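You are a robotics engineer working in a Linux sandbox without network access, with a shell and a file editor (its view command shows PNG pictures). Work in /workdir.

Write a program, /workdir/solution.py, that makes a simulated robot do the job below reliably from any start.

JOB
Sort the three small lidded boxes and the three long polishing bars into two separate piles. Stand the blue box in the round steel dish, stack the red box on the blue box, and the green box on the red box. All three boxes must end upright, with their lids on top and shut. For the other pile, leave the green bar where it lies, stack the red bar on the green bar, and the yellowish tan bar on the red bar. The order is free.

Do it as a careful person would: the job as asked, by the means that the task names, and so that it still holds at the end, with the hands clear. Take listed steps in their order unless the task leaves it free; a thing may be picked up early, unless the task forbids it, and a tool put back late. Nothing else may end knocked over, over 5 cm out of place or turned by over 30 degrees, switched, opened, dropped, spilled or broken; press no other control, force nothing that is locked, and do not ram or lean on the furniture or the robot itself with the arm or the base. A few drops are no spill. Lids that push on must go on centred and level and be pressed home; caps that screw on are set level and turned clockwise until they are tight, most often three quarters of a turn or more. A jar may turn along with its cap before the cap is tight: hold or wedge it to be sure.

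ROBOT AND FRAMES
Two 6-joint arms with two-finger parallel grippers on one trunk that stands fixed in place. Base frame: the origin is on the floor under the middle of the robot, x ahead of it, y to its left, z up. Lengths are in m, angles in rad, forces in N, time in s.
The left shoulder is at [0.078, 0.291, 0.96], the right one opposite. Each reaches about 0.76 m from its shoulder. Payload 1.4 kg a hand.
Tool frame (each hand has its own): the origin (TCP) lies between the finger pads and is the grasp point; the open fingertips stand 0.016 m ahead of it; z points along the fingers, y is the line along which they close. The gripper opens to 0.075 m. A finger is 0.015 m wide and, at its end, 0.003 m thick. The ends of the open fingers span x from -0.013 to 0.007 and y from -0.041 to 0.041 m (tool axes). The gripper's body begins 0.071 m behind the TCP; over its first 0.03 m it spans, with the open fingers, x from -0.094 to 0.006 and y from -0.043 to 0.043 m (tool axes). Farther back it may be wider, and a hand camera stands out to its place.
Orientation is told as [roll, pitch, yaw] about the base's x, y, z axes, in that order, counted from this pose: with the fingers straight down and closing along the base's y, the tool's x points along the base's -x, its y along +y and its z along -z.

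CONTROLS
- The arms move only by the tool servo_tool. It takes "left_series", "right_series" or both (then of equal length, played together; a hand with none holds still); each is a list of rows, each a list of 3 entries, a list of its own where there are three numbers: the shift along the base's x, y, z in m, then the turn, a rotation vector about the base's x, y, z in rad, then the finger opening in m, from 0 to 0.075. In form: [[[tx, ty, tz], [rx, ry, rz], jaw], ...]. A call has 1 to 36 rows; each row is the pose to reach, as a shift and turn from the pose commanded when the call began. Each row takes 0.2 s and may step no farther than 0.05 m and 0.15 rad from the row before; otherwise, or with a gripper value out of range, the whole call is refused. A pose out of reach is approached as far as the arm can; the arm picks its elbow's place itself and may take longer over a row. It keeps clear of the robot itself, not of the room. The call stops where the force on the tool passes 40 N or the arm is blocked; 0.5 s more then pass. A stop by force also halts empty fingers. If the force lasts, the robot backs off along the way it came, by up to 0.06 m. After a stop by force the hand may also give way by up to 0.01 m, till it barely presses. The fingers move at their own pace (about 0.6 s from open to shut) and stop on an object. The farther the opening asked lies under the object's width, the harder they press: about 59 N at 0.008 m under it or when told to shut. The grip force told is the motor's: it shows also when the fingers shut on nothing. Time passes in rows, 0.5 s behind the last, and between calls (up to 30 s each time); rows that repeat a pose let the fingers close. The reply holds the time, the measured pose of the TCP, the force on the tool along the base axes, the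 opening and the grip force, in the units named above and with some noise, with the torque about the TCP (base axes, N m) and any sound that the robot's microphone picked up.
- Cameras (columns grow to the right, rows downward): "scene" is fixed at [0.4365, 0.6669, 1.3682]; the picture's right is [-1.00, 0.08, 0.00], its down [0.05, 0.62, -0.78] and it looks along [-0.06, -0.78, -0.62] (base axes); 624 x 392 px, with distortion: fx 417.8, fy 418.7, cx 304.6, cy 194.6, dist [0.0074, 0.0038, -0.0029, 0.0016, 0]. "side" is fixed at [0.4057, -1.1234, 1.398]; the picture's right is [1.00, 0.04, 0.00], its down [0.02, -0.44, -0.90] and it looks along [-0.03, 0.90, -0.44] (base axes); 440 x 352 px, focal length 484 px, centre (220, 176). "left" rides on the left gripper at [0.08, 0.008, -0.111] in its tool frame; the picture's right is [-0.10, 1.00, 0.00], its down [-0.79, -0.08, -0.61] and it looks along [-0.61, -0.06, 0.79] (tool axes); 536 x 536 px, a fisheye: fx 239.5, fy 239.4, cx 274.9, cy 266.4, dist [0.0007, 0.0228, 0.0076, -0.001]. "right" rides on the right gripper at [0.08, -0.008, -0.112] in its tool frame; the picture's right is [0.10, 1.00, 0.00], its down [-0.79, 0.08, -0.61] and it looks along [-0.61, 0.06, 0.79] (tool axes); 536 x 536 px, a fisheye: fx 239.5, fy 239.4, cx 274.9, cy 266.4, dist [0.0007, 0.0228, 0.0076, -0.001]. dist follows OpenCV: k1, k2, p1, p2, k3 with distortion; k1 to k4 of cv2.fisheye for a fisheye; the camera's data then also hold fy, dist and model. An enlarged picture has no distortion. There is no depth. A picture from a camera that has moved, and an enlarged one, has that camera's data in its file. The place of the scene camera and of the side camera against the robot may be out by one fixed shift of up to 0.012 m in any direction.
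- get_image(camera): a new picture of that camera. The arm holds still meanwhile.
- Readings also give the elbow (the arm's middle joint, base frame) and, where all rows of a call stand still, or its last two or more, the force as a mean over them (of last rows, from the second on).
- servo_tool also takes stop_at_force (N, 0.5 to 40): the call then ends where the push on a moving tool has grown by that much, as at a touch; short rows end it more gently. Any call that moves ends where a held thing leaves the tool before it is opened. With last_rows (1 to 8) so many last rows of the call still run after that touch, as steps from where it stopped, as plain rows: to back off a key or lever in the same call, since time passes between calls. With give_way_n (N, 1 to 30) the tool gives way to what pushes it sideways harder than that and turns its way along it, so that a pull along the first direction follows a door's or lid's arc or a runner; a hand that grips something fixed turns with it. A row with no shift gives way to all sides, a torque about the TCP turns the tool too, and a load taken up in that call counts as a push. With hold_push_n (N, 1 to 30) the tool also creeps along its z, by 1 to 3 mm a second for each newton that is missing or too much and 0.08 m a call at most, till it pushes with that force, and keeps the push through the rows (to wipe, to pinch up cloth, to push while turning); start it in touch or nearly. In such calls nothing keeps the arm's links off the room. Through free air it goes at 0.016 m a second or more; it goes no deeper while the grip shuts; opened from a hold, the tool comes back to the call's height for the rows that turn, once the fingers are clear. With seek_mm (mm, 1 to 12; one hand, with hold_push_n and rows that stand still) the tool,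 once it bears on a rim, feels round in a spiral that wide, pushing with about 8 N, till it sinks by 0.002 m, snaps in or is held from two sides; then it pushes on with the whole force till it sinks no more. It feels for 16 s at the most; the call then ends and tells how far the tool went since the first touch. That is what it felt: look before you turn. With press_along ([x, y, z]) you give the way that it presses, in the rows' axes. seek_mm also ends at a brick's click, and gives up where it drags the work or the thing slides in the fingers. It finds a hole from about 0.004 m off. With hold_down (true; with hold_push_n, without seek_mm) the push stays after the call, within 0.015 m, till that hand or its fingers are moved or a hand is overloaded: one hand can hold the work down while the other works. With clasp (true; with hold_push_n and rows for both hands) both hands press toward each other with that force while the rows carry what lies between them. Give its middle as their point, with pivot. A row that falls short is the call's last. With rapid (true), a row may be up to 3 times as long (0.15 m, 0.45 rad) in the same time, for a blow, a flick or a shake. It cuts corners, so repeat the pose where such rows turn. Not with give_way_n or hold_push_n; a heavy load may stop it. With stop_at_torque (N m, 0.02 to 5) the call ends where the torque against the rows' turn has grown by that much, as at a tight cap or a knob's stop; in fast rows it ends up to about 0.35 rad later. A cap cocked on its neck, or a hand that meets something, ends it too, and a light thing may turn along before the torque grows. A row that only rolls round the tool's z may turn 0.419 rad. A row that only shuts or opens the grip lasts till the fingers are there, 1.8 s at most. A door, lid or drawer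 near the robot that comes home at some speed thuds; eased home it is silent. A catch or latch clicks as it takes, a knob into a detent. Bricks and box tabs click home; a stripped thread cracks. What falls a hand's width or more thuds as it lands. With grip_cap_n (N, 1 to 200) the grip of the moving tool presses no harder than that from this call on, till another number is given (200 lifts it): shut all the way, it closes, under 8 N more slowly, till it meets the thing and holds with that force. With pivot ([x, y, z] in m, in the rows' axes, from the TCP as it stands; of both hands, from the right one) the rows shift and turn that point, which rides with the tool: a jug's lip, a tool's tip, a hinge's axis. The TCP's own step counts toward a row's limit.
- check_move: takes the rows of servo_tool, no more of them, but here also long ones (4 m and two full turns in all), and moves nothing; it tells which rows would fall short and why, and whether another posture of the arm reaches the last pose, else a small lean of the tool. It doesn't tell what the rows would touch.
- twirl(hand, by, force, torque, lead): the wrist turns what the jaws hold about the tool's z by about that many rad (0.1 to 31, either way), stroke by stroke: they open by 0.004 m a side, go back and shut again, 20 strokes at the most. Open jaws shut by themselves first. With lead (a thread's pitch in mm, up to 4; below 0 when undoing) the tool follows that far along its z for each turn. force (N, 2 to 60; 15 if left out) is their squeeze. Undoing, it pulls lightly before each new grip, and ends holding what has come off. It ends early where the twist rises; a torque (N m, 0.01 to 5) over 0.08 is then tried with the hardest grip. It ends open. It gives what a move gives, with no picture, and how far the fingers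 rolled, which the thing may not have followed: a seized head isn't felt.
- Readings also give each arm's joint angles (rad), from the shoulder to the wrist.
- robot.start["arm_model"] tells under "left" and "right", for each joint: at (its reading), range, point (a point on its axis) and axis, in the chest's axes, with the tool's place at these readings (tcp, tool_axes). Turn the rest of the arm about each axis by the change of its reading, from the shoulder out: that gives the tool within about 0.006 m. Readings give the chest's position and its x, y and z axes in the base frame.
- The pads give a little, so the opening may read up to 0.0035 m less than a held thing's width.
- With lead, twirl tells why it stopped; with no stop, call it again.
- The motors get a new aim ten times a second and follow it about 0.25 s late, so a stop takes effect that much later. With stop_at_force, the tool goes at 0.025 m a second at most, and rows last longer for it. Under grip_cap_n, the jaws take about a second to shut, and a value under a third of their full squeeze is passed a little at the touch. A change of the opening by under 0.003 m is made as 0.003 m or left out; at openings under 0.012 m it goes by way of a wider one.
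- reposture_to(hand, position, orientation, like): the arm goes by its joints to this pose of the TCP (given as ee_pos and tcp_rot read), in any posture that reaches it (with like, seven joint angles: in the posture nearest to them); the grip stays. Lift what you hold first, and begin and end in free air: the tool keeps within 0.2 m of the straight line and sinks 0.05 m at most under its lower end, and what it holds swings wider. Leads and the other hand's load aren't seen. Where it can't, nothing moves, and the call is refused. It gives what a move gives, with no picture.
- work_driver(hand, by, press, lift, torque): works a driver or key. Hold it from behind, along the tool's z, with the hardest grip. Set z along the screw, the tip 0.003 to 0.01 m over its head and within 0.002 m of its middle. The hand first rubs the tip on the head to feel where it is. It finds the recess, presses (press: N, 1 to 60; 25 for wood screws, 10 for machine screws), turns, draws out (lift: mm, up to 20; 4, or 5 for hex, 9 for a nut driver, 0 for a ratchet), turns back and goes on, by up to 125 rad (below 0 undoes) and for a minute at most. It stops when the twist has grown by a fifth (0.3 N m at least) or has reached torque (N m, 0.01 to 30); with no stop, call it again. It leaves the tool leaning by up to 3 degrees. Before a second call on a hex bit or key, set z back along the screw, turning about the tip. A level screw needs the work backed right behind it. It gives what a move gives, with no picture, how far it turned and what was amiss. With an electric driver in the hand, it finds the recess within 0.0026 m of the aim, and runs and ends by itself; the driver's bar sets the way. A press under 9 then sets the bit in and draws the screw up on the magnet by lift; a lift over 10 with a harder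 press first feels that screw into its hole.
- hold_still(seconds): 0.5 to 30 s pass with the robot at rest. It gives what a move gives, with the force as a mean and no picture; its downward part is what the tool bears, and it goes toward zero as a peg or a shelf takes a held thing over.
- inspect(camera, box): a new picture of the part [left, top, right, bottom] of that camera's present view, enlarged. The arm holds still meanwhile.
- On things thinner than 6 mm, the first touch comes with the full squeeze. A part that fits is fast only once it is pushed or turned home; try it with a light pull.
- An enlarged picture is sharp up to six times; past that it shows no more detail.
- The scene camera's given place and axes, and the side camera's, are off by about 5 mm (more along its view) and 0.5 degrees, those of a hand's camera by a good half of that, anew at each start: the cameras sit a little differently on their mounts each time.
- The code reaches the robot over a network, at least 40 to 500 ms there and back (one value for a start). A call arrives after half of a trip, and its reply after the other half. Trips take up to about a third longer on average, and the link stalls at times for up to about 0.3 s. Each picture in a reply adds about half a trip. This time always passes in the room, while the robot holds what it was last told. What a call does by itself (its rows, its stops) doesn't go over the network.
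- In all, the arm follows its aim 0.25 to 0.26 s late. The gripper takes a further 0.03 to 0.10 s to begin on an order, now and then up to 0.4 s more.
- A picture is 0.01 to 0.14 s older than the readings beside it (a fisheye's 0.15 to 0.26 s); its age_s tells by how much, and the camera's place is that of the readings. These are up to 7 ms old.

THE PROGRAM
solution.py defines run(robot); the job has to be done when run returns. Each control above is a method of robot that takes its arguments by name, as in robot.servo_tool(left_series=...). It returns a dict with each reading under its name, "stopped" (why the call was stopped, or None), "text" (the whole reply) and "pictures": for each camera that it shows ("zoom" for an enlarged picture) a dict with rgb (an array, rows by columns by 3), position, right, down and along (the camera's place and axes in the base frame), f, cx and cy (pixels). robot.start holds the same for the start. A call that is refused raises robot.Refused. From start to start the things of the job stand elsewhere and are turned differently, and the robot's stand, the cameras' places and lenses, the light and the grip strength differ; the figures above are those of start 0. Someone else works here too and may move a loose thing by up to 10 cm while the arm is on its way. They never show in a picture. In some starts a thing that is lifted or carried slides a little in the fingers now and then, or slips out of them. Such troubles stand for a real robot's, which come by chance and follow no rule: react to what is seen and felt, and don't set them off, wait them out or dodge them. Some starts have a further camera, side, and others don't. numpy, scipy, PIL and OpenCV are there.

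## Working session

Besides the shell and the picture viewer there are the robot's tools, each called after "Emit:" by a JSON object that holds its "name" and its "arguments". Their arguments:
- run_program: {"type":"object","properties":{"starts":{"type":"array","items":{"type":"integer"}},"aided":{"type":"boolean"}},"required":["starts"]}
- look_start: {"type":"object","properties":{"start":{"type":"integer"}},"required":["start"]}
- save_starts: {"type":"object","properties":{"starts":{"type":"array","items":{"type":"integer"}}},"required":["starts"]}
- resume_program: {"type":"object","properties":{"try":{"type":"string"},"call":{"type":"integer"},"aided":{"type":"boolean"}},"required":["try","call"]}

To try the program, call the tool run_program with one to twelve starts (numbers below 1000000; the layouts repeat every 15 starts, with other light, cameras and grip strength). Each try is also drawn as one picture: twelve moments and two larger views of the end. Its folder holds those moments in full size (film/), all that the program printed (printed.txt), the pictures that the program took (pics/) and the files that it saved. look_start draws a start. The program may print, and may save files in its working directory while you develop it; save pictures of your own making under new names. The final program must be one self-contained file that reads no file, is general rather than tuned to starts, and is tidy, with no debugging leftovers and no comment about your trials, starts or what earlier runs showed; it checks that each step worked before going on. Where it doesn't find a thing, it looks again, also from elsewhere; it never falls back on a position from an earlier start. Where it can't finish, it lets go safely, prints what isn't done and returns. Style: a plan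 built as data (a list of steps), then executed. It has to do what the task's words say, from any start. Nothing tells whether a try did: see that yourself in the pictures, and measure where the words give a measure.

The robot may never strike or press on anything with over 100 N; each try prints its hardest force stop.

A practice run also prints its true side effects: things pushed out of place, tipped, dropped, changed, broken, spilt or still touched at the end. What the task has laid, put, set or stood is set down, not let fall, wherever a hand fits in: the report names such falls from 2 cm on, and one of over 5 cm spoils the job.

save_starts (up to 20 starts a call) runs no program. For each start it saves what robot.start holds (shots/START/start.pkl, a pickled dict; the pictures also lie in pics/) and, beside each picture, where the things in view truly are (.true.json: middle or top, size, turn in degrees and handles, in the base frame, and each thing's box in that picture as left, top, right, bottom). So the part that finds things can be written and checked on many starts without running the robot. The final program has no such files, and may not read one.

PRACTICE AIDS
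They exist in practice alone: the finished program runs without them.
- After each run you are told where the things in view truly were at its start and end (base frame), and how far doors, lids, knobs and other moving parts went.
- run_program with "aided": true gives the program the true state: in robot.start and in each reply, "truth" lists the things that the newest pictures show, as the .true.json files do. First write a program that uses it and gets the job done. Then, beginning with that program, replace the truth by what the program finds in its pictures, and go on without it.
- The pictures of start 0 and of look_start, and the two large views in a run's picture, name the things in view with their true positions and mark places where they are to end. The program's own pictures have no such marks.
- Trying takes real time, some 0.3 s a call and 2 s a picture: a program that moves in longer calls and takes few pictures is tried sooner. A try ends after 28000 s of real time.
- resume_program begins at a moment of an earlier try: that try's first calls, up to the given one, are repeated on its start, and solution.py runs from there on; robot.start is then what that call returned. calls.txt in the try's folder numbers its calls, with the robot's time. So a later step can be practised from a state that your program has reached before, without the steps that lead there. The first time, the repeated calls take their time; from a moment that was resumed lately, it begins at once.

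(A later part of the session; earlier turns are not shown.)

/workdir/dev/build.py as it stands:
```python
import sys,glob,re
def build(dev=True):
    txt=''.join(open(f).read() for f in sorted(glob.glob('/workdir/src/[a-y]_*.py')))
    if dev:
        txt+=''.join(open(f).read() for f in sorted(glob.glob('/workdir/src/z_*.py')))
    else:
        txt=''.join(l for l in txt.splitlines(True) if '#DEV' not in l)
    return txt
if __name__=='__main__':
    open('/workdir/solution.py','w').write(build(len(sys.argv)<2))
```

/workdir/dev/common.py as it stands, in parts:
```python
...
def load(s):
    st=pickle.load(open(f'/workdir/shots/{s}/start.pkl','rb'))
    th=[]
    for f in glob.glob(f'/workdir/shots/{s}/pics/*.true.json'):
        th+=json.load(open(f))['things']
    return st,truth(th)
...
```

```bash
cd /workdir; cat dev/t_plan.py; cat dev/common.py; cat dev/t_calls.py; cat dev/summ.py; ls runs/017_start23 | head -80
```

```text
import sys,time,types; sys.path[:0]=['dev','src']
from common import *
from build import build
exec(build())
def world(T):
    W={}
    for n,(c,yaw,_) in T.items():
        sh={'box':BOX,'bar':BAR,'ish':DISH}[n[-3:]]
        W[n]=Thing(n,'',sh,pose(c,turn(UP*yaw)),clasp=-1.0)
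    return W
BARS=[('red bar','green bar'),('tan bar','red bar')]; BOXES=[('blue box','dish'),('red box','blue box'),('green box','red box')]
if __name__=='__main__':
  for s in range(15):
    st,T=load(s); rb=types.SimpleNamespace(start=st); arms=[Arm(rb,'left'),Arm(rb,'right')]
    for order in (BARS+BOXES,):
        W=world(T); out=[]
        for a,b in order:
            t0=time.time()
            G=grasps(arms,W[a],W[b],list(W.values()))
            if not G:
                out.append(a+' NONE'); W[a].pose=goals(W[a],W[b])[0][0]; W[a].on=W[b]; continue
            g=G[0]; P,c=best_goal(g.arm,g.hold,g.opening,W[a],W[b],list(W.values()))
            pitch=np.degrees(np.arccos(-g.hold[2,2])); q=abs(g.hold[1,1])>.5
            W[a].pose=P; W[a].on=W[b]; per=np.degrees(W[b].shape.period)
            ask=(np.degrees(W[a].yaw-W[b].yaw)+per/2)%per-per/2
            out.append('%s %s p%2.0f%s a%3.0f c%.1f/%.1f'%(a,g.arm.name[0],pitch,'C' if q and 'box' in a else ' ',ask,g.cost-c,c))
        print(s,' | '.join(out), '%.1fs'%(time.time()-t0))
import json,pickle,glob,os,sys
import numpy as np, cv2
def load(s):
    st=pickle.load(open(f'/workdir/shots/{s}/start.pkl','rb'))
    th=[]
    for f in glob.glob(f'/workdir/shots/{s}/pics/*.true.json'):
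        th+=json.load(open(f))['things']
    return st,truth(th)
def truth(th):
    T={}
    for t in th:
        n=t['name']
        if n.endswith('bar'):
            T[('green' if 'green' in n else 'red' if 'red' in n else 'tan')+' bar']=(np.array(t['centre']),np.radians(t['yaw']+90),t['tilt'])
        elif n=='steel parts dish': T['dish']=(np.array(t['centre']),0,t['tilt'])
        elif n.endswith('box lid'):
            bs=[b for b in th if b['name']=='ring box']
            if not bs: continue
            b=min(bs,key=lambda b:np.linalg.norm(np.array(b['centre'])+[0,0,.021]-t['centre']))
            T[n.split()[0]+' box']=((np.array(t['centre'])*22+np.array(b['centre'])*20)/42,np.radians(b['yaw']),b['tilt'])
    return T
def project(p,X):
    X=np.atleast_2d(X)-p['position']; R=np.array([p['right'],p['down'],p['along']]); c=X@R.T
    K=np.array([[p['f'],0,p['cx']],[0,p.get('fy',p['f']),p['cy']],[0,0,1]])
    if p.get('model')=='fisheye':
        return cv2.fisheye.projectPoints(c[None],np.zeros(3),np.zeros(3),K,np.array(p['dist'],float))[0][0]
    return cv2.projectPoints(c,np.zeros(3),np.zeros(3),K,np.array(p.get('dist',np.zeros(5)),float))[0][:,0]
import pickle,sys,numpy as np
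np.set_printoptions(precision=1,suppress=True,linewidth=200)
C=pickle.load(open(f'runs/{sys.argv[1]}/calls.pkl','rb')); a,b=float(sys.argv[2]),float(sys.argv[3])
prev={}
for c in C:
    p=prev.get(c['arm']); prev[c['arm']]=c
    if p and a<=c['clock']<=b:
        print('%.0f n%d'%(c['clock'],len(c['rows'])),'cmd',np.array(c['rows'][-1][0])*1000,np.degrees(c['rows'][-1][1]),'got',(np.array(c['pos'])-p['pos'])*1000,'dq',((c['mine']-p['mine'])*1000).round()[1:4],'lag',(c['lag']*1000).round()[1:4],'q',(c['mine']*1000).round()[1:4],'F',np.array(c['F']).round())
import json,pickle,sys,glob,os
import numpy as np
starts=sorted(int(os.path.basename(p)) for p in glob.glob('shots/*'))
for s in starts:
    st=pickle.load(open(f'shots/{s}/start.pkl','rb'))
    th={}
    for f in glob.glob(f'shots/{s}/pics/*.true.json'):
        for t in json.load(open(f))['things']:
            th[(t['name'],tuple(t.get('centre',t.get('top',[]))))]=t
    P=st['pictures']
    print('start',s,'L',st['left_ee_pos'],'R',st['right_ee_pos'],'scene',P['scene']['position'],P['scene']['f'],P['scene'].get('model'), 'side', P['side']['position'] if 'side' in P else None)
    if s<15 or s in (15,16):
      for k in sorted(th):
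        t=th[k]
        if 'size' in t: 
            if 'ring box' in t['name'] or 'bar' in t['name'] or 'dish' in t['name']: print('    ',t['name'][:12],t['centre'],t['yaw'],t['tilt'], t['size'] if s<2 else '')
            else: print('      other',t['name'],t['centre'],t['size'])
        elif 'now' in t: print('    ',t['name'][:5],t['centre'],t['now'],end=';')
        else: print('     ??',t)
      print()
calls.pkl
calls.txt
film
film.png
fit_003_0_bright.jpg
fit_003_10_red.jpg
fit_003_11_red.jpg
fit_003_12_red.jpg
fit_003_13_red.jpg
fit_003_14_red.jpg
fit_003_15_green.jpg
fit_003_16_green.jpg
fit_003_17_green.jpg
fit_003_18_green.jpg
fit_003_19_green.jpg
fit_003_1_bright.jpg
fit_003_20_green.jpg
fit_003_21_green.jpg
fit_003_22_green.jpg
fit_003_23_green.jpg
fit_003_24_green.jpg
fit_003_25_red.jpg
fit_003_26_red.jpg
fit_003_27_red.jpg
fit_003_28_red.jpg
fit_003_29_red.jpg
fit_003_2_bright.jpg
fit_003_30_yellow.jpg
fit_003_31_yellow.jpg
fit_003_32_yellow.jpg
fit_003_33_yellow.jpg
fit_003_3_bright.jpg
fit_003_4_bright.jpg
fit_003_5_blue.jpg
fit_003_6_blue.jpg
fit_003_7_blue.jpg
fit_003_8_blue.jpg
fit_003_9_blue.jpg
fit_005_34_green.jpg
fit_007_35_red.jpg
fit_008_36_red.jpg
fit_009_37_red.jpg
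fit_010_38_red.jpg
fit_011_39_red.jpg
fit_012_40_red.jpg
fit_014_41_red.jpg
fit_014_42_green.jpg
fit_015_43_red.jpg
fit_015_44_green.jpg
fit_017_45_red.jpg
fit_019_46_yellow.jpg
fit_020_47_yellow.jpg
fit_021_48_yellow.jpg
fit_022_49_yellow.jpg
fit_023_50_yellow.jpg
fit_024_51_yellow.jpg
fit_026_52_yellow.jpg
fit_026_53_red.jpg
fit_027_54_yellow.jpg
fit_027_55_red.jpg
fit_028_56_yellow.jpg
fit_028_57_red.jpg
fit_030_58_yellow.jpg
fit_032_59_bright.jpg
fit_034_60_blue.jpg
fit_036_61_blue.jpg
fit_037_62_blue.jpg
fit_038_63_blue.jpg
fit_039_64_blue.jpg
fit_040_65_blue.jpg
fit_041_66_blue.jpg
fit_042_67_blue.jpg
fit_044_68_blue.jpg
fit_044_69_bright.jpg
fit_045_70_blue.jpg
fit_045_71_bright.jpg
fit_047_72_blue.jpg
fit_049_73_red.jpg
fit_051_74_red.jpg
fit_052_75_red.jpg
```

View /workdir/runs/017_start23/film.png

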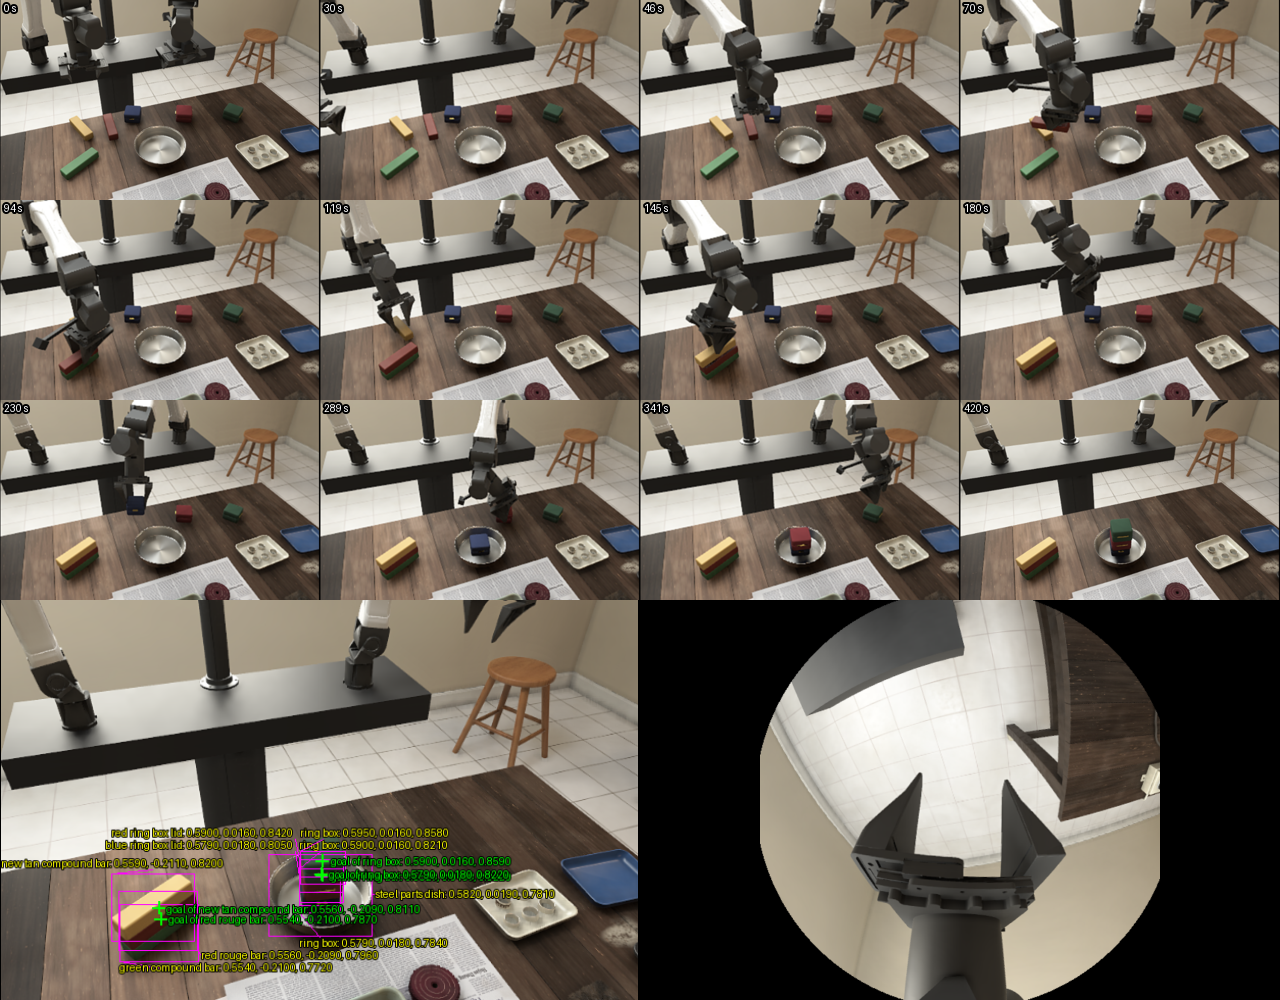

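```bash
cd /workdir; grep -v neighbour runs/017_start23/log.txt | sed -n '/blue box/,$p' | cut -c1-190 | tail -75
```

```text
[208 #36] measure blue box [ 0.3962 -0.0299] yaw 65 q 0.99 share 1.00 lean [ 0.1  1.9 -0.1] sag -9.6 err [ -4.8 -14.9   0. ] yaw -1.7
[208 #36] grasp left pitch 35 cost 0.36 clasp -3.67 [-0.003 -0.02   0.011] [-0.01 -0.03 -0.02]
[214 #37] measure blue box [ 0.3972 -0.029 ] yaw 65 q 1.00 share 1.00 lean [-0.6  1.8  0.4] sag -9.0 err [ -3.8 -14.    0. ] yaw -2.1
[214 #37]   off [-0.1  1.5 -1. ] [-0.6  0.6 -0.7]
[218 #38] measure blue box [ 0.3974 -0.028 ] yaw 65 q 0.99 share 1.00 lean [-0.7  1.2  0.5] sag -8.4 err [ -3.6 -13.    0. ] yaw -2.2
[218 #38]   off [-0.2  0.7 -1. ] [-0.1  0.7 -0.2]
[223 #39] hold blue box q 0.97 ends 0.94 change(tool) [-0.2 -1.  -0.7] [0.1 0.6 0.1] y -0.4 err [ -3.4 -12.7   1.2] tilt 0.8 true (0, -0.0)
[223 #39] travel left [ 0.576 -0.     0.861] merit 0.000 cruise 0.861
[226 #40] hold blue box q 0.99 ends 1.00 change(tool) [0.  0.1 0. ] [ 0.  -0.1 -0.2] y -0.3 err [ -3.6 -12.7   0.8] tilt 0.9 true (1, -0.0)
[230 #41] hold blue box q 0.99 ends 1.00 change(tool) [-0. -0.  0.] [-0.1 -0.  -0.2] y -0.3 err [ -2.1 -10.5   0.5] tilt 0.4 true (0, 0.0)
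[233 #42] hold blue box q 0.99 ends 1.00 change(tool) [-0.2 -0.3  0.3] [0.7 0.1 0.8] y -0.7 err [ -1.2 -10.2   0.9] tilt 0.5 true (0, 0.0)
[238 #43] locate dish [((0.75), ([0.585, 0.01 ])), ((0.28), ([ 0.697, -0.097])), ((0.05), ([0.564, 0.039]))]
[238 #44] hold blue box q 0.96 ends 1.00 change(tool) [-0.2  0.1  0.3] [0.1 0.7 0.3] y -0.6 err [ 0.9 -9.1  2.5] tilt 1.0 true (0, 0.0)
[238 #44] measure dish [0.5817 0.0101] yaw 0 q 0.82 share 0.80 lean [-0.7  4.3  0.5] sag -13.8 err [-0.3 -8.9  0. ] yaw 0.0
[246 #45] hold blue box q 0.94 ends 1.00 change(tool) [-0.   0.1  0.1] [-0.4  0.1 -0.7] y -0.4 err [ -0.9 -10.3  -3.3] tilt 0.5 true (4, 0.0)
[246 #45] measure dish [0.5796 0.0095] yaw 0 q 0.72 share 0.80 lean [-0.6  4.4  0.4] sag -13.7 err [-2.4 -9.5  0. ] yaw 0.0
[246 #45]   off [-0.  -0.1  2.2] [-0.1 -0.5 -0.7]
[252 #46]   touch -4.0000000000000036 [ 0.   0.1 -2. ] [-0.3, 0.3, 1.6] (([0.5795, 0.0185, 0.797 ]), 4)
[259 #47] measure blue box [0.5789 0.0104] yaw 76 q 0.92 share 1.00 lean [-1.   3.5  0.8] sag -11.1 err [-0.1 -8.   0. ] yaw -2.5
[259 #47] placed blue box [-0.7  0.9]
[259 #47] travel left [0.456 0.135 0.866] merit 0.000 cruise 0.862
[265 #48] locate red box [((0.95), ([0.458, 0.15 ])), ((0.0), ([ 0.574, -0.007]))]
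[265 #49] measure red box [0.4575 0.1473] yaw 64 q 1.00 share 1.00 lean [ 0.3  3.5 -0.2] sag -9.6 err [ 1.5 -5.7  0. ] yaw -3.4
[265 #49] grasp left pitch 35 cost 0.30 clasp 0.61 [ 0.     0.009 -0.002] [0.03 0.01 1.55]
[265 #49] travel left [0.456 0.144 0.866] merit 0.000 cruise 0.867
[274 #50] locate red box [((0.91), ([0.45 , 0.136])), ((0.04), ([0.438, 0.104])), ((0.0), ([0.612, 0.262]))]
[274 #51] measure red box [0.4513 0.1459] yaw 65 q 1.00 share 1.00 lean [-1.3 -1.7  1. ] sag -0.8 err [-4.7 -7.1  0. ] yaw -2.3
[274 #51] grasp left pitch 40 cost 0.34 clasp 3.61 [-0.007 -0.002 -0.01 ] [-0.02 -0.03  0.01]
[282 #52] measure red box [0.451  0.1445] yaw 65 q 1.00 share 1.00 lean [-1.2 -2.6  1. ] sag -0.0 err [-5.  -8.5  0. ] yaw -2.5
[282 #52]   off [-0.8 -0.7 -0.8] [-0.9  0.8 -0.2]
[286 #53] measure red box [0.4519 0.1457] yaw 64 q 1.00 share 1.00 lean [-1.3 -3.4  1. ] sag 1.0 err [-4.1 -7.3  0. ] yaw -3.0
[286 #53]   off [-0.3  1.2 -1.3] [-0.9  0.7 -0.3]
[291 #54] hold red box q 0.94 ends 0.92 change(tool) [-0.4 -1.  -0.5] [-0.6  1.1 -0.6] y -0.2 err [-4.9 -7.5  1.2] tilt 1.5 true (0, 0.0)
[291 #54] travel left [0.574 0.012 0.875] merit 0.000 cruise 0.872
[295 #55] hold red box q 0.99 ends 1.00 change(tool) [0.6 0.1 0.2] [ 0.3 -3.7  0.1] y -0.2 err [-4.6 -6.6  1.6] tilt 2.4 true (3, 0.1)
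[300 #56] hold red box q 0.93 ends 0.97 change(tool) [ 0.1 -0.  -0.1] [-0.2  0.1 -0.2] y -0.2 err [-2.1 -7.5  7.1] tilt 3.0 true (2, 0.1)
[306 #57] locate blue box [((0.47), ([0.591, 0.008])), ((0.04), ([ 0.655, -0.011])), ((0.03), ([ 0.617, -0.028]))]
[306 #58] hold red box q 0.99 ends 1.00 change(tool) [-0.4 -0.2  0.7] [ 0.8 -0.3  0.5] y -0.3 err [ 0.7 -8.4 11. ] tilt 3.8 true (2, 0.0)
[306 #58] measure blue box [0.5856 0.0093] yaw 76 q 0.77 share 0.78 lean [-1.  -0.8  0.7] sag -10.0 err [ 6.6 -9.1  0. ] yaw -1.6
[314 #59] hold red box q 1.00 ends 1.00 change(tool) [ 0.2  0.1 -0.4] [-0.3  0.2 -0.4] y -0.2 err [-0.2 -9.8 -0.4] tilt 0.5 true (2, 0.0)
[314 #59] measure blue box [0.5838 0.0086] yaw 76 q 0.84 share 0.69 lean [-1.  -0.8  0.7] sag -9.5 err [ 4.8 -9.9  0. ] yaw -1.8
[314 #59]   off [-1.1  0.4 -0.1] [ 0.2 -0.4 -0.5]
[317 #60]   touch -4.0000000000000036 [ 5.8 -2.4  0.6] [5.1, -3.4, 2.6] (([0.59 , 0.016, 0.832]), 0)
[325 #61] measure red box [0.5917 0.0053] yaw -14 q 1.00 share 1.00 lean [-0.5  1.5  0.3] sag -11.5 err [  1.7 -10.7   0. ] yaw -2.9
[325 #61] placed red box [-1.3 -8.5]
[325 #61] travel left [0.51  0.319 0.866] merit 0.000 cruise 0.887
[333 #62] locate green box [((0.82), ([0.518, 0.32 ]))]
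[333 #63] measure green box [0.5116 0.316 ] yaw 34 q 1.00 share 1.00 lean [ 3.4  1.4 -3.1] sag -5.0 err [ 4.6 -0.   0. ] yaw -2.6
[333 #63] grasp left pitch 40 cost 1.24 clasp 0.67 [-0.002 -0.006 -0.007] [ 0.1  -0.02  1.59]
[333 #63] travel left [0.508 0.314 0.866] merit 0.000 cruise 0.869
[342 #64] locate green box [((0.79), ([0.514, 0.308]))]
[342 #65] measure green box [0.5101 0.315 ] yaw 34 q 1.00 share 1.00 lean [-0.9  0.6  0.5] sag -6.8 err [ 3.1 -1.   0. ] yaw -2.6
[342 #65] grasp left pitch 40 cost 1.13 clasp 3.67 [-0.003 -0.     0.   ] [-0.09 -0.05  0.  ]
[352 #66] measure green box [0.5094 0.3173] yaw 34 q 1.00 share 1.00 lean [-1.   0.4  0.6] sag -7.8 err [2.4 1.3 0. ] yaw -2.5
[352 #66]   off [-0.3  2.4  1.9] [-0.   0.1  0.3]
[354 #67] measure green box [0.5096 0.3182] yaw 35 q 1.00 share 1.00 lean [-1.   0.3  0.7] sag -7.7 err [2.6 2.2 0. ] yaw -2.4
[354 #67]   off [0.2 0.3 1. ] [-0.1 -0.1  0.2]
[360 #68] measure green box [0.5083 0.3167] yaw 35 q 0.99 share 1.00 lean [-1.1  0.2  0.7] sag -6.8 err [1.3 0.7 0. ] yaw -2.4
[360 #68]   off [-0.6 -1.2  0.1] [-0.2 -0.2  0.2]
[365 #69] hold green box q 0.94 ends 0.89 change(tool) [ 0.2  0.1 -0.4] [0.3 0.5 0.3] y -0.5 err [0.5 0.2 0.1] tilt 0.7 true (0, -0.0)
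[365 #69] travel left [0.59  0.006 0.911] merit 0.000 cruise 0.900
[368 #70] hold green box q 0.95 ends 0.88 change(tool) [ 0.2  0.2 -0.2] [-0.4  0.2 -0.3] y -0.3 err [0.9 0.8 0.4] tilt 1.1 true (0, -0.0)
[372 #71] hold green box q 0.95 ends 0.91 change(tool) [-0.1  0.   0. ] [-0.3  0.1 -0.1] y -0.3 err [ 0.7 -3.7  0.5] tilt 1.0 true (1, 0.0)
[375 #72] hold green box q 0.97 ends 0.94 change(tool) [-0.2  0.   0.2] [ 0.1 -0.1  0.1] y -0.3 err [ 1.1 -6.   1.8] tilt 0.8 true (1, 0.0)
[379 #73] hold green box q 0.97 ends 0.92 change(tool) [-0.  -0.3 -0. ] [0.6 0.1 0.7] y -0.6 err [ 0.3 -8.4  2.4] tilt 0.6 true (1, 0.1)
[384 #74] locate red box [((0.98), ([0.596, 0.008])), ((0.07), ([0.717, 0.077])), ((0.07), ([0.716, 0.088]))]
[384 #75] hold green box q 0.98 ends 0.97 change(tool) [0.6 0.3 0.5] [-0.7 -2.4 -0.8] y -0.3 err [ 1.2 -8.   4. ] tilt 2.0 true (2, 0.1)
[384 #75] measure red box [0.5936 0.0077] yaw -14 q 1.00 share 1.00 lean [-0.5  1.5  0.2] sag -11.2 err [ 3.6 -8.3  0. ] yaw -2.7
[391 #76] hold green box q 0.96 ends 0.88 change(tool) [-0.1 -0.1  0.2] [0.4 0.2 0.3] y -0.3 err [ 1.8 -7.8  0.7] tilt 0.3 true (1, 0.1)
[391 #76] measure red box [0.5938 0.0079] yaw -14 q 1.00 share 0.68 lean [-0.5  1.5  0.2] sag -11.9 err [ 3.8 -8.1  0. ] yaw -2.6
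[391 #76]   off [-1.   0.7  1. ] [ 0.2 -0.2  0.8]
[395 #77]   touch -4.0000000000000036 [ 0.7 -1.3  0.3] [9.9, -4.8, 2.0] (([0.5935, 0.0165, 0.8695]), 1)
[403 #78] measure green box [0.5981 0.0048] yaw -14 q 1.00 share 1.00 lean [-0.5  2.   0.2] sag -11.9 err [  3.6 -11.2   0. ] yaw -2.9
[403 #78] placed green box [ 5.  -2.1]
[403 #78] travel left [0.132 0.56  0.97 ] merit 0.000 cruise 0.952
```

```bash
cd /workdir; python dev/t_calls.py 017_start23 205 420 | cut -c1-210
```

```text
207 n22 cmd [ -44.1 -332.5  -41.8] [  0.5 -14.5 -52.4] got [ -42.7 -332.4  -40.2] dq [ 145.   41. -434.] lag [12.  3. -6.] q [ 439. 1820.  308.] F [-1.  2.  2.]
208 n3 cmd [ 2.2 -4.7  3.9] [-0.9 -0.3  0.2] got [-0.2 -1.4 -1.3] dq [ 4. -1. -5.] lag [13.  5. -6.] q [ 444. 1819.  303.] F [-3.  4. -0.]
212 n4 cmd [ -3.  -20.4  -5.5] [-0.7 -1.9 -0.9] got [ -3.7 -20.2  -5.7] dq [ 35. -15. -43.] lag [10. -8. -3.] q [ 478. 1804.  260.] F [-3.  4.  0.]
214 n6 cmd [ -1.1   4.4 -23.7] [0.3 0.3 0.4] got [  1.8  -0.7 -18.7] dq [ 36.  33. -77.] lag [10. -5. -8.] q [ 514. 1837.  183.] F [-1. -0.  2.]
218 n11 cmd [ -0.7   2.5 -50.4] [-0.6  0.9 -1. ] got [  0.2   1.8 -49.6] dq [ 106.   62. -168.] lag [11.  9. -6.] q [ 620. 1899.   15.] F [-0. -0.  2.]
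221 n3 cmd [0 0 0] [0. 0. 0.] got [ 0.3  0.  -0.4] dq [ -1.   7. -12.] lag [12. 10. -9.] q [ 619. 1906.    3.] F [-0. -0.  3.]
223 n7 cmd [ 5.  -5.3 34.3] [-1.2 -1.1  0. ] got [-0.4  1.1 18.5] dq [-44. -20.  72.] lag [12. 10. -9.] q [ 574. 1885.   75.] F [ 1. -0. -3.]
226 n7 cmd [-0.9  0.9 60.4] [ 0.1  0.1 -0. ] got [-0.7  0.4 59.1] dq [-118.  -86.  206.] lag [-14.  -4.  -1.] q [ 456. 1799.  281.] F [-1.  1. -2.]
230 n7 cmd [ 58.3   2.7 -10.5] [1.  0.6 3.6] got [59.8 -0.4  2.7] dq [ 146. -236.   76.] lag [-13.  -9.   5.] q [ 602. 1564.  358.] F [-5.  3. -0.]
233 n7 cmd [60.4  9.5 -1.5] [ 0.1 -0.2  3.6] got [60.2  7.5  0. ] dq [ 169. -285.  114.] lag [13. -7.  4.] q [ 770. 1279.  471.] F [ 1. -1. -0.]
236 n8 cmd [62.4 18.3  0. ] [-0.1 -0.3  3.6] got [62.8 17.8 -0.6] dq [ 205. -365.  148.] lag [10.  2. -3.] q [975. 914. 619.] F [-7.  4. -1.]
238 n3 cmd [ 0.4 -0.6 10.1] [-1.  -0.8  0.5] got [-0.7  1.1 -1.2] dq [-1.  4.  1.] lag [ 9. -2.  3.] q [974. 918. 621.] F [10. -6. -0.]
241 n5 cmd [ 3.6 13.3 -1. ] [-0.1 -4.4  1. ] got [ 1.8 11.9 -4.2] dq [ -82.  198. -176.] lag [-15.   8.  -7.] q [ 892. 1116.  445.] F [-1. -0. -0.]
243 n5 cmd [ -2.4  -0.3 -32.4] [ 0.3  1.2 -0.5] got [  2.1  -0.8 -12.8] dq [ 12.  37. -63.] lag [-18.  11. -12.] q [ 904. 1153.  382.] F [-0. -2.  2.]
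245 n3 cmd [-1.1  0.1 -2.2] [-0.   0.3 -0.1] got [-1.8  1.5 -5.7] dq [  2.  16. -11.] lag [ 13.  13. -11.] q [ 906. 1169.  371.] F [ 1. -0.  1.]
246 n3 cmd [ 0.5 -5.8 10.7] [-0.7 -0.6 -0.3] got [-1.5 -2.   1.3] dq [ 0. -7. 11.] lag [12.  2. -2.] q [ 906. 1162.  382.] F [-4.  4. -0.]
252 n17 cmd [ -3.8   4.  -52.6] [ 0.5  0.5 -0.6] got [  0.    0.  -39.8] dq [  47.   83. -145.] lag [  3. -10.   2.] q [ 954. 1245.  237.] F [-0.  0.  2.]
254 n3 cmd [0 0 0] [0. 0. 0.] got [ 0.2  0.  -0.2] dq [-1.  3. -5.] lag [16.  4. -4.] q [ 953. 1248.  232.] F [-2.  0.  2.]
257 n10 cmd [ 4.4 -2.7 63.9] [-0.9 -1.5  0. ] got [-0.5 -0.5 41.1] dq [-59. -64. 127.] lag [16.  4. -4.] q [ 894. 1184.  359.] F [ 0.  0. -2.]
259 n5 cmd [-0.4  0.2 20. ] [0. 0. 0.] got [ 0.5 -0.2 21.6] dq [-21. -49.  70.] lag [-17.  -7.   7.] q [ 873. 1135.  429.] F [-4.  4. -3.]
263 n12 cmd [-122.2  125.5    2.4] [  0.6   3.  -11. ] got [-119.5  124.    12.4] dq [-604.  892. -264.] lag [-18.  -1.   1.] q [ 269. 2027.  165.] F [ 3. -2. -2.]
265 n3 cmd [ -3.1   1.2 -13.7] [ 0.5  1.7 -0.4] got [-1.3  0.6 -4.9] dq [  8.   9. -10.] lag [-9. 10. -7.] q [ 277. 2036.  155.] F [-2.  0.  2.]
273 n24 cmd [3.  8.2 2.2] [ 2.6  0.1 90.1] got [ 0.3 10.  -0.4] dq [ 405. -680. 1022.] lag [14.  6. -1.] q [ 682. 1356. 1178.] F [-6.  5. -1.]
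274 n3 cmd [-0.2 -0.4  5.9] [-0.7 -0.6 -0.4] got [ 0.6 -0.6 -0.3] dq [-1.  2. -7.] lag [10. -0. -5.] q [ 681. 1359. 1171.] F [ 3. -2. -1.]
278 n5 cmd [ -7.2  -3.8 -26.2] [-1.3 -2.   1.1] got [ -6.7  -1.6 -26.8] dq [  -8.  123. -126.] lag [-14.  13. -11.] q [ 673. 1482. 1045.] F [ 4. -4. -1.]
280 n6 cmd [ -3.    3.4 -30.8] [ 0.8  1.6 -0.2] got [ -1.3   0.6 -20.4] dq [ 27.  39. -63.] lag [-17.  13. -11.] q [ 701. 1521.  982.] F [-0. -0.  2.]
282 n3 cmd [ 5.6 -3.2  9.4] [-0.1 -1.7 -0.6] got [ 1.6 -1.5  1.1] dq [-0. -3. -4.] lag [ 10.  10. -11.] q [ 700. 1518.  977.] F [-2.  2. -1.]
286 n11 cmd [ -4.3   2.1 -57.6] [-0.6  1.9 -0. ] got [  0.4  -0.7 -49.5] dq [  85.   64. -160.] lag [ -5.   3. -11.] q [ 785. 1582.  817.] F [-0. -0.  2.]
289 n3 cmd [0 0 0] [0. 0. 0.] got [-0.6 -0.1 -0.2] dq [ 1. -3.  5.] lag [13.  4. -3.] q [ 787. 1579.  822.] F [-4.  3.  3.]
291 n7 cmd [ 5.6 -3.4 32.3] [-0.9 -1.4  0. ] got [-0.2  0.4 17.7] dq [-34. -19.  56.] lag [13.  4. -3.] q [ 753. 1560.  878.] F [ 0. -1. -3.]
295 n8 cmd [-1.2  0.8 70.1] [ 0.  0. -0.] got [-0.5  1.1 70.5] dq [-109. -115.  224.] lag [-16.  -7.   6.] q [ 644. 1445. 1102.] F [ 0. -0. -2.]
300 n16 cmd [ 66.8 -59.8  -7.1] [  1.   -0.6 -39.6] got [ 66.6 -60.1   1.9] dq [  42.  -47. -473.] lag [-13.  -8.   5.] q [ 686. 1398.  629.] F [-6.  2.  0.]
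305 n16 cmd [ 57.3 -68.1   1.7] [ -0.1  -0.3 -40.1] got [ 57.7 -71.1   2.9] dq [ 199. -319. -120.] lag [11. -8. -4.] q [ 885. 1079.  508.] F [-13.   7.  -1.]
306 n3 cmd [-0.4 -1.3  0.5] [ 0.5 -0.1  0.5] got [ 0.3 -0.4  0.8] dq [  7. -18.  17.] lag [ 15. -15.   9.] q [ 892. 1061.  525.] F [-11.   6.  -0.]
310 n4 cmd [ 6.1 -0.3  3.4] [1.3 1.  2.1] got [ 7.5 -1.3  4. ] dq [  68. -150.  109.] lag [13. -8.  2.] q [959. 910. 634.] F [-10.   5.  -1.]
312 n6 cmd [ -0.1   4.5 -21.9] [0.5 0.2 0. ] got [ -0.7   3.4 -20.2] dq [  6.  67. -66.] lag [10. -3.  4.] q [965. 977. 568.] F [-1.  0.  1.]
314 n3 cmd [-1.2 -6.2  4. ] [-0.8  0.1 -0.9] got [-0.3 -3.4  1.3] dq [  4. -11.   5.] lag [12.  2. -2.] q [969. 965. 573.] F [-7.  4.  0.]
317 n10 cmd [ -2.3   1.6 -25. ] [ 0.5 -0.2 -0.4] got [  4.7  -2.  -16.5] dq [  11.   59. -100.] lag [ 9. -2.  1.] q [ 980. 1024.  474.] F [ 5. -3.  3.]
320 n3 cmd [0 0 0] [0. 0. 0.] got [-1.2  1.  -1. ] dq [ 0. -0.  7.] lag [ 8. 18.  4.] q [ 981. 1024.  481.] F [ 1. -1.  1.]
323 n10 cmd [ 6.9 -4.1 65. ] [-1.3 -2.2 -0. ] got [ 1.  -0.4 44.6] dq [ -29. -122.  147.] lag [ 8. 18.  4.] q [951. 902. 628.] F [-2.  1. -2.]
325 n5 cmd [-0.7  0.4 15.2] [0.2 0.4 0. ] got [-0.5 -0.6 23.3] dq [ -7. -78.  81.] lag [-13.  -8.   9.] q [945. 824. 708.] F [-2.  2. -1.]
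331 n21 cmd [-73.5 313.1 -25.2] [ -1.4  -2.3 -42.5] got [-75.2 311.5 -23.2] dq [-407.  751.   21.] lag [ 2. -8.  6.] q [ 538. 1575.  729.] F [-3. -2. -1.]
333 n4 cmd [ -1.4  -1.8 -16.5] [-0.1  0.4 -0.3] got [ 1.4  0.3 -9.1] dq [ 14.  16. -32.] lag [-2.  3. -8.] q [ 552. 1591.  698.] F [-0. -1.  2.]
341 n25 cmd [ 1.  -4.6 -3.3] [ 7.  -1.1 91.2] got [-1.2 -4.8 -8.2] dq [-123.  261. -401.] lag [  5.  21. -17.] q [ 429. 1852.  297.] F [-4.  2. -1.]
342 n3 cmd [ 1.1 -0.9  8.3] [-0.1 -0.9  0.2] got [ 0.4 -1.3  2.9] dq [ -0. -15.  22.] lag [ 3. -4.  8.] q [ 429. 1838.  319.] F [ 1.  0. -1.]
346 n5 cmd [ -2.8   0.7 -16.8] [-5.7 -2.5 -0.1] got [ -1.3  -0.1 -18.3] dq [  -4.   89. -125.] lag [-14.   6.  -4.] q [ 425. 1926.  194.] F [ 4. -1. -0.]
348 n6 cmd [ -6.   -0.9 -33.2] [0.5 1.8 0.2] got [ -3.5  -1.4 -22.1] dq [ 39.  40. -69.] lag [-26.  13.  -5.] q [ 464. 1966.  124.] F [1. 0. 2.]
350 n3 cmd [ 3.8  2.2 11.6] [ 0.1 -1.4 -0.5] got [0.4 1.4 1.1] dq [-1. -2.  2.] lag [ 5. 11. -7.] q [ 463. 1964.  126.] F [ 2. -2. -1.]
352 n3 cmd [ 1.5 -0.8  3.2] [-0.3 -0.6 -0.2] got [ 1.1 -0.4  2.3] dq [ -9.   8. -14.] lag [-20.  13. -13.] q [ 454. 1972.  113.] F [ 5. -1. -1.]
354 n3 cmd [2.5 2.6 5.2] [-0.2 -0.2  0.6] got [-0.3  3.   0.9] dq [-1. -5. 10.] lag [-19.   7.  -6.] q [ 453. 1967.  123.] F [-1. -1. -2.]
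358 n11 cmd [ -7.3   1.9 -65.2] [0.1 2.  0.4] got [ -0.5   0.8 -49.9] dq [ 124.   48. -167.] lag [-22.  -6.   5.] q [ 577. 2016.  -44.] F [-1. -0.  3.]
360 n3 cmd [ 4.2 -2.8 10.2] [-0.3 -1.3 -0.9] got [ 0.  -0.8  0.8] dq [-3.  1.  0.] lag [ 8.  8. -6.] q [ 574. 2017.  -44.] F [ 2. -0. -1.]
362 n3 cmd [0 0 0] [0. 0. 0.] got [ 0.2 -0.1  0.2] dq [-0.  0. -1.] lag [-14.   9.  -9.] q [ 574. 2017.  -45.] F [ 3.  1. -0.]
365 n7 cmd [ 2.7 -0.2 23.1] [-0.  -0.1  0. ] got [-0.5 -0.2 17.7] dq [-46. -20.  72.] lag [-14.   9.  -9.] q [ 528. 1997.   27.] F [ 1. -0. -2.]
368 n10 cmd [-1.4  0.1 90.9] [-0.  -0.1  0. ] got [-0.3  0.6 89.8] dq [-179. -148.  330.] lag [-18.  -4.   2.] q [ 349. 1849.  356.] F [-4.  0. -3.]
372 n8 cmd [ 35.8 -66.3  -6.7] [  0.3   1.5 -12.6] got [ 38.7 -65.2   4.6] dq [ 122. -189.   34.] lag [-17.  -6.   2.] q [ 471. 1661.  390.] F [-2.  1. -0.]
375 n9 cmd [ 27.3 -74.    5.7] [ -0.1  -0.2 -12. ] got [ 27.1 -72.9   5.3] dq [ 125. -212.   61.] lag [ 8. -4.  3.] q [ 596. 1449.  451.] F [-5.  3. -1.]
379 n9 cmd [ 15.3 -83.5   6. ] [ -0.   -0.3 -12.2] got [ 17.2 -83.6   7.6] dq [ 153. -278.  100.] lag [10. -7.  4.] q [ 749. 1171.  551.] F [-0.  0.  1.]
382 n9 cmd [  1.2 -88.7   5.2] [ -0.1  -0.2 -11.9] got [  0.6 -89.7   5.9] dq [ 193. -361.  147.] lag [8. 1. 0.] q [942. 810. 698.] F [-8.  5. -1.]
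384 n3 cmd [ 3.3  6.2 -0.2] [ 0.7 -0.1  0.6] got [ 2.1  3.1 -0.6] dq [ 11. -21.  15.] lag [ 16. -14.  10.] q [953. 789. 713.] F [-9.  5. -2.]
387 n3 cmd [ 1.2  0.5 -2.6] [ 0.1  0.8 -0.7] got [ 0.8  0.8 -2.5] dq [ 23. -39.  29.] lag [10. -3.  3.] q [976. 750. 742.] F [-8.  3. -2.]
390 n6 cmd [-0.8 -2.1 -7.7] [-0.3 -1.1  0.2] got [ -2.2  -0.3 -23.6] dq [  2.  83. -71.] lag [12. -6.  3.] q [978. 833. 670.] F [ 8. -5.  0.]
391 n4 cmd [2.6 1.  5.6] [-0.7 -0.5 -0.2] got [ 3.3 -0.1  5.4] dq [ -6.  -2. -10.] lag [-21.   7.  -8.] q [972. 831. 661.] F [ 4. -4. -1.]
395 n10 cmd [ -2.   -1.3 -21.3] [ 0.3 -0.1  0.9] got [ -0.3  -0.6 -15.7] dq [ -5.  75. -76.] lag [-23.   9.  -5.] q [967. 906. 585.] F [10. -5.  2.]
398 n3 cmd [0 0 0] [0. 0. 0.] got [-0.1 -0.1  0.1] dq [ 0. -1.  1.] lag [-18.  15.  -9.] q [967. 905. 586.] F [ 7. -4.  2.]
401 n10 cmd [ 0.1 -0.1 33.7] [0.6 1.  0. ] got [ 0.7 -0.3 46.2] dq [   4. -188.  176.] lag [-18.  15.  -9.] q [971. 718. 762.] F [-3.  2. -1.]
403 n5 cmd [-0.   0.  19.9] [-0. -0.  0.] got [ 0.3 -0.4 18.9] dq [  36. -144.  108.] lag [ 18. -14.  12.] q [1007.  573.  870.] F [-6.  4. -2.]
410 n25 cmd [-70.2 391.5  22.7] [-3.6 14.6 48.1] got [-68.3 392.5  14.1] dq [-425.  585.  120.] lag [ 15. -12.  11.] q [ 582. 1159.  991.] F [ 2.  0. -1.]
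416 n25 cmd [-381.4  159.5   18.5] [-23.1   8.1  71.2] got [-382.5  161.2   20.7] dq [-482.  547.  295.] lag [-17.  15.  -3.] q [ 100. 1706. 1286.] F [2. 3. 1.]
417 n3 cmd [-10.3  -1.1   1.1] [-0.7 -0.2  2.3] got [-10.8  -0.7   0.8] dq [-5.  4. 12.] lag [-6.  3.  7.] q [  95. 1710. 1298.] F [0. 2. 1.]
419 n3 cmd [ 2.9  2.5 -3. ] [-0.7  0.  -1. ] got [ 0.7 -0.8 -0.4] dq [ 2. -0.  3.] lag [-7.  3.  8.] q [  97. 1710. 1300.] F [-1. -3. -2.]
```

```bash
cd /workdir; grep -v neighbour runs/015_start23/log.txt | grep -n "TROUBLE\|  !" | head; grep -v neighbour runs/015_start23/log.txt | grep -B16 -m1 "  !" | cut -c1-190
```

```text
110:[340 #59]   ! stopped in row 4 (left hand): the force on the tool passed its limit at 40 N (the readings are from after the stop); the commanded pose is now the measured one ['stopped in row 4 (left hand): the force on the tool passed its limit at 40 N (the readings are from after the stop); the commanded pose is now the measured one']
111:[340 #59] TROUBLE the arm was stopped: stopped in row 4 (left hand): the force on the tool passed its limit at 40 N (the readings are from after the stop); the commanded pose is now the measured one
113:[342 #59]   ! stopped in row 3 (left hand): the force on the tool passed its limit at 40 N (the readings are from after the stop); the commanded pose is now the measured one ['stopped in row 3 (left hand): the force on the tool passed its limit at 40 N (the readings are from after the stop); the commanded pose is now the measured one']
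120:[379 #63] TROUBLE the blue box is not where it was taken to be
133:[448 #71] TROUBLE the blue box is not where it was taken to be
150:[536 #79] TROUBLE the blue box is not where it was taken to be
163:[598 #85] TROUBLE the blue box is nowhere to be seen
169:[625 #88] TROUBLE the blue box is not where it was taken to be
178:[657 #94] TROUBLE the blue box is not where it was taken to be
[285 #49] travel left [0.457 0.144 0.866] merit 0.000 cruise 0.867
[294 #50] locate red box [((0.86), ([0.452, 0.136])), ((0.05), ([0.44 , 0.105])), ((0.0), ([0.613, 0.262]))]
[294 #51] measure red box [0.452  0.1473] yaw 65 q 1.00 share 1.00 lean [-1.3 -1.8  0.7] sag 2.4 err [-4.  -5.7  0. ] yaw -2.1
[294 #51] grasp left pitch 40 cost 0.42 clasp 3.70 [-0.006  0.    -0.009] [-0.03 -0.05  0.01]
[303 #52] measure red box [0.4531 0.1485] yaw 65 q 1.00 share 1.00 lean [-1.4 -2.6  0.8] sag 2.6 err [-2.9 -4.5  0. ] yaw -1.8
[303 #52]   off [-1.   1.5 -0.8] [-0.7  0.4  0.2]
[310 #53] measure red box [0.4524 0.1483] yaw 65 q 0.98 share 1.00 lean [-1.4 -3.5  0.8] sag 4.1 err [-3.6 -4.7  0. ] yaw -2.3
[310 #53]   off [-1.8 -0.5 -1.1] [-0.8  0.4 -0.6]
[316 #54] hold red box q 0.94 ends 0.83 change(tool) [-0.2 -1.6 -0.5] [0.2 1.3 0.3] y -0.2 err [-3.9 -5.2  1.3] tilt 1.5 true (0, -0.0)
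[316 #54] travel left [0.584 0.011 0.875] merit 0.000 cruise 0.873
[320 #55] hold red box q 0.95 ends 0.86 change(tool) [ 0. -0.  0.] [-0.1 -0.2  0.1] y -0.2 err [-3.9 -4.8  1.2] tilt 1.4 true (1, -0.0)
[324 #56] hold red box q 1.00 ends 1.00 change(tool) [ 1.1 -0.   0.8] [-0.1 -4.2 -0.5] y -0.2 err [ 0.1 -6.4  4.6] tilt 3.5 true (3, 0.0)
[328 #57] hold red box q 0.98 ends 1.00 change(tool) [0.8 0.1 1. ] [-0.4 -3.8 -0.7] y -0.2 err [ 2.7 -6.8  8.9] tilt 7.1 true (4, -0.0)
[334 #58] locate blue box [((0.6), ([0.597, 0.005])), ((0.22), ([ 0.625, -0.024])), ((0.01), ([ 0.704, -0.035]))]
[334 #59] hold red box q 1.00 ends 1.00 change(tool) [ 0.1 -0.1 -0.1] [ 0.3 -0.   0.2] y -0.3 err [ 3.8 -9.  12.1] tilt 7.7 true (3, -0.0)
[334 #59] measure blue box [0.5937 0.0074] yaw 60 q 0.76 share 0.72 lean [-1.2 -1.9  0.6] sag -7.5 err [ 11.1 -11.6   0. ] yaw -3.5
[340 #59]   ! stopped in row 4 (left hand): the force on the tool passed its limit at 40 N (the readings are from after the stop); the commanded pose is now the measured one ['stopped in row
```

```bash
cd /workdir; python dev/t_calls.py 015_start23 355 400 | cut -c1-210; python dev/t_plan.py
```

```text
0 red bar r p25  a  0 c0.3/0.0 | tan bar r p30  a  0 c0.2/0.0 | blue box l p30  a  0 c0.2/0.0 | red box l p35  a  0 c0.4/0.0 | green box l p35  a  0 c0.2/0.1 0.1s
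1 red bar r p25  a  0 c0.1/0.0 | tan bar r p25  a  0 c0.1/0.0 | blue box l p20  a  3 c0.4/0.0 | red box l p25  a  0 c0.1/0.0 | green box l p30  a  0 c0.2/0.0 0.1s
2 red bar r p10  a  0 c0.1/0.0 | tan bar r p10  a -0 c0.1/0.0 | blue box l p25  a  3 c0.1/0.0 | red box l p40  a  0 c1.0/0.0 | green box l p30  a  0 c0.2/0.0 0.2s
3 red bar r p10  a  0 c0.1/0.0 | tan bar r p20  a -0 c0.1/0.0 | blue box l p25  a -1 c0.1/0.0 | red box l p30  a  0 c0.2/0.0 | green box l p35  a  0 c0.2/0.0 0.1s
4 red bar r p40  a  0 c1.8/0.0 | tan bar r p30  a  0 c0.2/0.0 | blue box l p20  a -1 c0.1/0.0 | red box l p25  a  0 c0.1/0.0 | green box l p25  a  0 c0.1/0.0 0.2s
5 red bar r p20  a  0 c0.1/0.0 | tan bar r p20  a  0 c0.1/0.0 | blue box l p30  a  0 c0.2/0.0 | red box l p35  a  0 c0.2/0.0 | green box l p35  a  0 c0.2/0.0 0.1s
6 red bar r p20  a -0 c0.1/0.0 | tan bar r p15  a-45 c0.1/1.5 | blue box l p10  a  0 c0.1/0.0 | red box l p10  a  0 c0.1/0.0 | green box l p10  a -0 c0.1/0.0 0.2s
7 red bar r p10  a -0 c0.1/0.0 | tan bar r p20  a  0 c0.1/0.0 | blue box l p 0  a  2 c0.0/0.2 | red box l p20  a  0 c0.1/0.0 | green box l p20  a  0 c0.1/0.0 0.3s
8 red bar r p 0  a  0 c0.6/0.2 | tan bar r p35  a  0 c0.2/0.0 | blue box l p35  a  1 c0.2/0.1 | red box l p40  a  0 c0.3/0.0 | green box l p40  a  0 c0.3/0.1 0.1s
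9 red bar r p10  a  0 c0.1/0.0 | tan bar r p10  a  0 c0.1/0.0 | blue box r p 0  a  1 c0.0/0.7 | red box r p25  a  0 c0.1/0.0 | green box l p35  a  0 c0.2/0.0 0.1s
10 red bar r p 0  a  0 c0.2/0.1 | tan bar r p15  a  0 c0.1/0.0 | blue box r p35  a -3 c0.2/0.1 | red box r p40  a  0 c0.3/0.0 | green box l p40  a 15 c0.3/1.4 0.1s
11 red bar r p 0  a  0 c1.5/0.0 | tan bar r p 0  a  0 c0.0/0.0 | blue box r p30C a -1 c1.7/0.0 | red box r p30  a  0 c0.2/0.0 | green box l p35  a  0 c0.2/0.0 0.1s
12 red bar r p25  a  0 c0.1/0.0 | tan bar r p30  a  0 c0.2/0.0 | blue box r p40  a -0 c0.3/0.3 | red box l p40  a -0 c0.3/0.0 | green box l p40  a  0 c0.3/0.5 0.1s
13 red bar r p 0  a  0 c0.0/0.0 | tan bar r p10  a  0 c0.1/0.0 | blue box r p20  a -2 c0.1/0.0 | red box r p20  a  0 c1.1/0.2 | green box l p30  a  0 c0.2/0.0 0.2s
14 red bar r p20  a  0 c0.1/0.0 | tan bar r p25  a  0 c0.1/0.0 | blue box l p20  a  1 c0.1/0.0 | red box l p25  a  0 c0.1/0.0 | green box l p30  a  0 c0.2/0.0 0.2sTraceback (most recent call last):
  File "/workdir/dev/t_calls.py", line 3, in <module>
    C=pickle.load(open(f'runs/{sys.argv[1]}/calls.pkl','rb')); a,b=float(sys.argv[2]),float(sys.argv[3])
                  ~~~~^^^^^^^^^^^^^^^^^^^^^^^^^^^^^^^^^^^^^^
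FileNotFoundError: [Errno 2] No such file or directory: 'runs/015_start23/calls.pkl'
```

```bash
cd /workdir; awk '$1>322 && $1<345' runs/015_start23/moves.txt | cut -c1-200; ls runs/016_start23 | head; tail -5 runs/015_start23/printed.txt; grep -n "" runs/015_start23/calls.txt | sed -n 170,186p | cut -c1-160
```

```text
323.7 left rows 13 last [ 44.  -37.5 -12.2] pos [0.4982, 0.1061, 0.8681] F [-1.3, -0.9, 1.2] w 0.0532 gf 59 lag [ -2. -14.  -5.   2. -10.  -2.] 
328.1 left rows 13 last [ 47.7 -46.5   2.3] pos [0.5415, 0.0603, 0.8682] F [-5.8, 2.9, -1.1] w 0.0535 gf 59 lag [-1. 19. -4.  3. -4. -3.] 
332.6 left rows 13 last [ 40.2 -47.5   0.8] pos [0.5849, 0.01, 0.8714] F [-8.5, 3.8, -0.6] w 0.0535 gf 59 lag [ -1.  16.  -6. -10.   1.  -7.] 
334.2 left rows 3 last [ 1.4  1.4 10.4] pos [0.5846, 0.0118, 0.8679] F [2.6, -2.4, -0.6] w 0.0535 gf 59 lag [ -3.   7.  12. -10.  -3.  -6.] 
338.3 left rows 6 last [ 5.2 -3.4 -2.6] pos [0.5947, 0.0075, 0.8864] F [-8.0, 3.1, -0.1] w 0.0535 gf 59 lag [ -2. -23.  24. -19.   6.  -2.] 
340.5 left rows 4 last [-4.6  0.7 -8.9] pos [0.581, 0.0145, 0.8496] F [-3.7, 2.0, -2.2] w 0.0535 gf 60 lag [ -0.  46. -44.  43.   1.  -9.] stopped in row 4 (left hand): the force on the tool passed it
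342.5 left rows 7 last [-11.8   6.3  63.6] pos [0.5707, 0.0192, 0.8438] F [-9.3, 5.1, -3.8] w 0.0535 gf 59 lag [0. 0. 2. 0. 0. 0.] stopped in row 3 (left hand): the force on the tool passed its limit 
344.3 left rows 3 last [0 0 0] pos [0.5704, 0.0204, 0.8405] F [10.8, -4.9, 0.1] w 0.0750 gf 0 lag [0. 0. 2. 0. 0. 0.] 
calls.txt
film
film.png
printed.txt
solution.py
Stacking the blue box: the blue box is not where it was taken to be.
Not done: the blue box is not on the dish.
Not done: the red box is not on the blue box.
Not done: the green box is not on the red box.
clock 673.4 pictures 95 real 439
170:170 342.5 s servo_tool
171:171 344.3 s servo_tool
172:172 346.4 s servo_tool
173:173 352.9 s servo_tool
174:174 358.9 s servo_tool
175:175 360.7 s servo_tool
176:176 362.4 s servo_tool
177:177 362.8 s inspect
178:178 363.6 s inspect
179:179 370.0 s servo_tool
180:180 376.0 s servo_tool
181:181 377.8 s servo_tool
182:182 379.4 s servo_tool
183:183 380.0 s get_image
184:184 380.8 s inspect
185:185 387.1 s servo_tool
186:186 393.1 s servo_tool
```

```bash
cd /workdir; python - <<'E'
import pickle
C=pickle.load(open('runs/017_start23/calls.pkl','rb'))
print(len(C)); print(C[50]['text']); print(C[50]['q'], C[50]['mine'])
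E
cat dev/fric2.py | head -60; ls runs/*/calls.pkl | wc -l
```

```text
131
clock: 162.3
left_ee_pos: [0.1317, 0.5585, 0.9715]
left_tcp_rot: [0.002, -0.004, 1.893]
left_contact_force: [0.3, 0.9, 0.1]
left_moment: [0.01, 0.01, 0.0]
left_gripper_width: 0.075
left_gripper_force: 0.1
left_joint angles: [-1.379, 0.126, 0.0, 1.724, 1.288, 1.574, 0.515]
left_elbow: [0.07, 0.3518, 
[0.314, 0.866, 0.0, 1.025, 1.063, 2.222, 1.326] [0.31336208 0.86732486 1.02237378 1.06473345 2.22154063 1.3266383 ]
import pickle,sys,numpy as np
np.set_printoptions(precision=1,suppress=True,linewidth=200)
for d in sys.argv[1:]:
    L=pickle.load(open(d+'/log.pkl','rb'))
    for h in ('left','right'):
        for tag in ('far','c0','c1','c2'):
            E=np.array([l[-1] for l in L if l[1]==tag and l[0]==h])*1000
            print(d[-8:],h,tag,'rms',np.sqrt((E**2).mean(0)),'max',np.abs(E).max(0))
        M=[l for l in L if l[0]==h]
        for j in range(6):
            up=[l[6][j]*1000 for l in M if l[4][j]-l[2][j]>0.004]; dn=[l[6][j]*1000 for l in M if l[4][j]-l[2][j]<-0.004]
            print('  j%d +%.0f(%.0f) %.0f(%.0f)'%(j,np.mean(up),np.std(up),np.mean(dn),np.std(dn)),end='')
        print()
2
```

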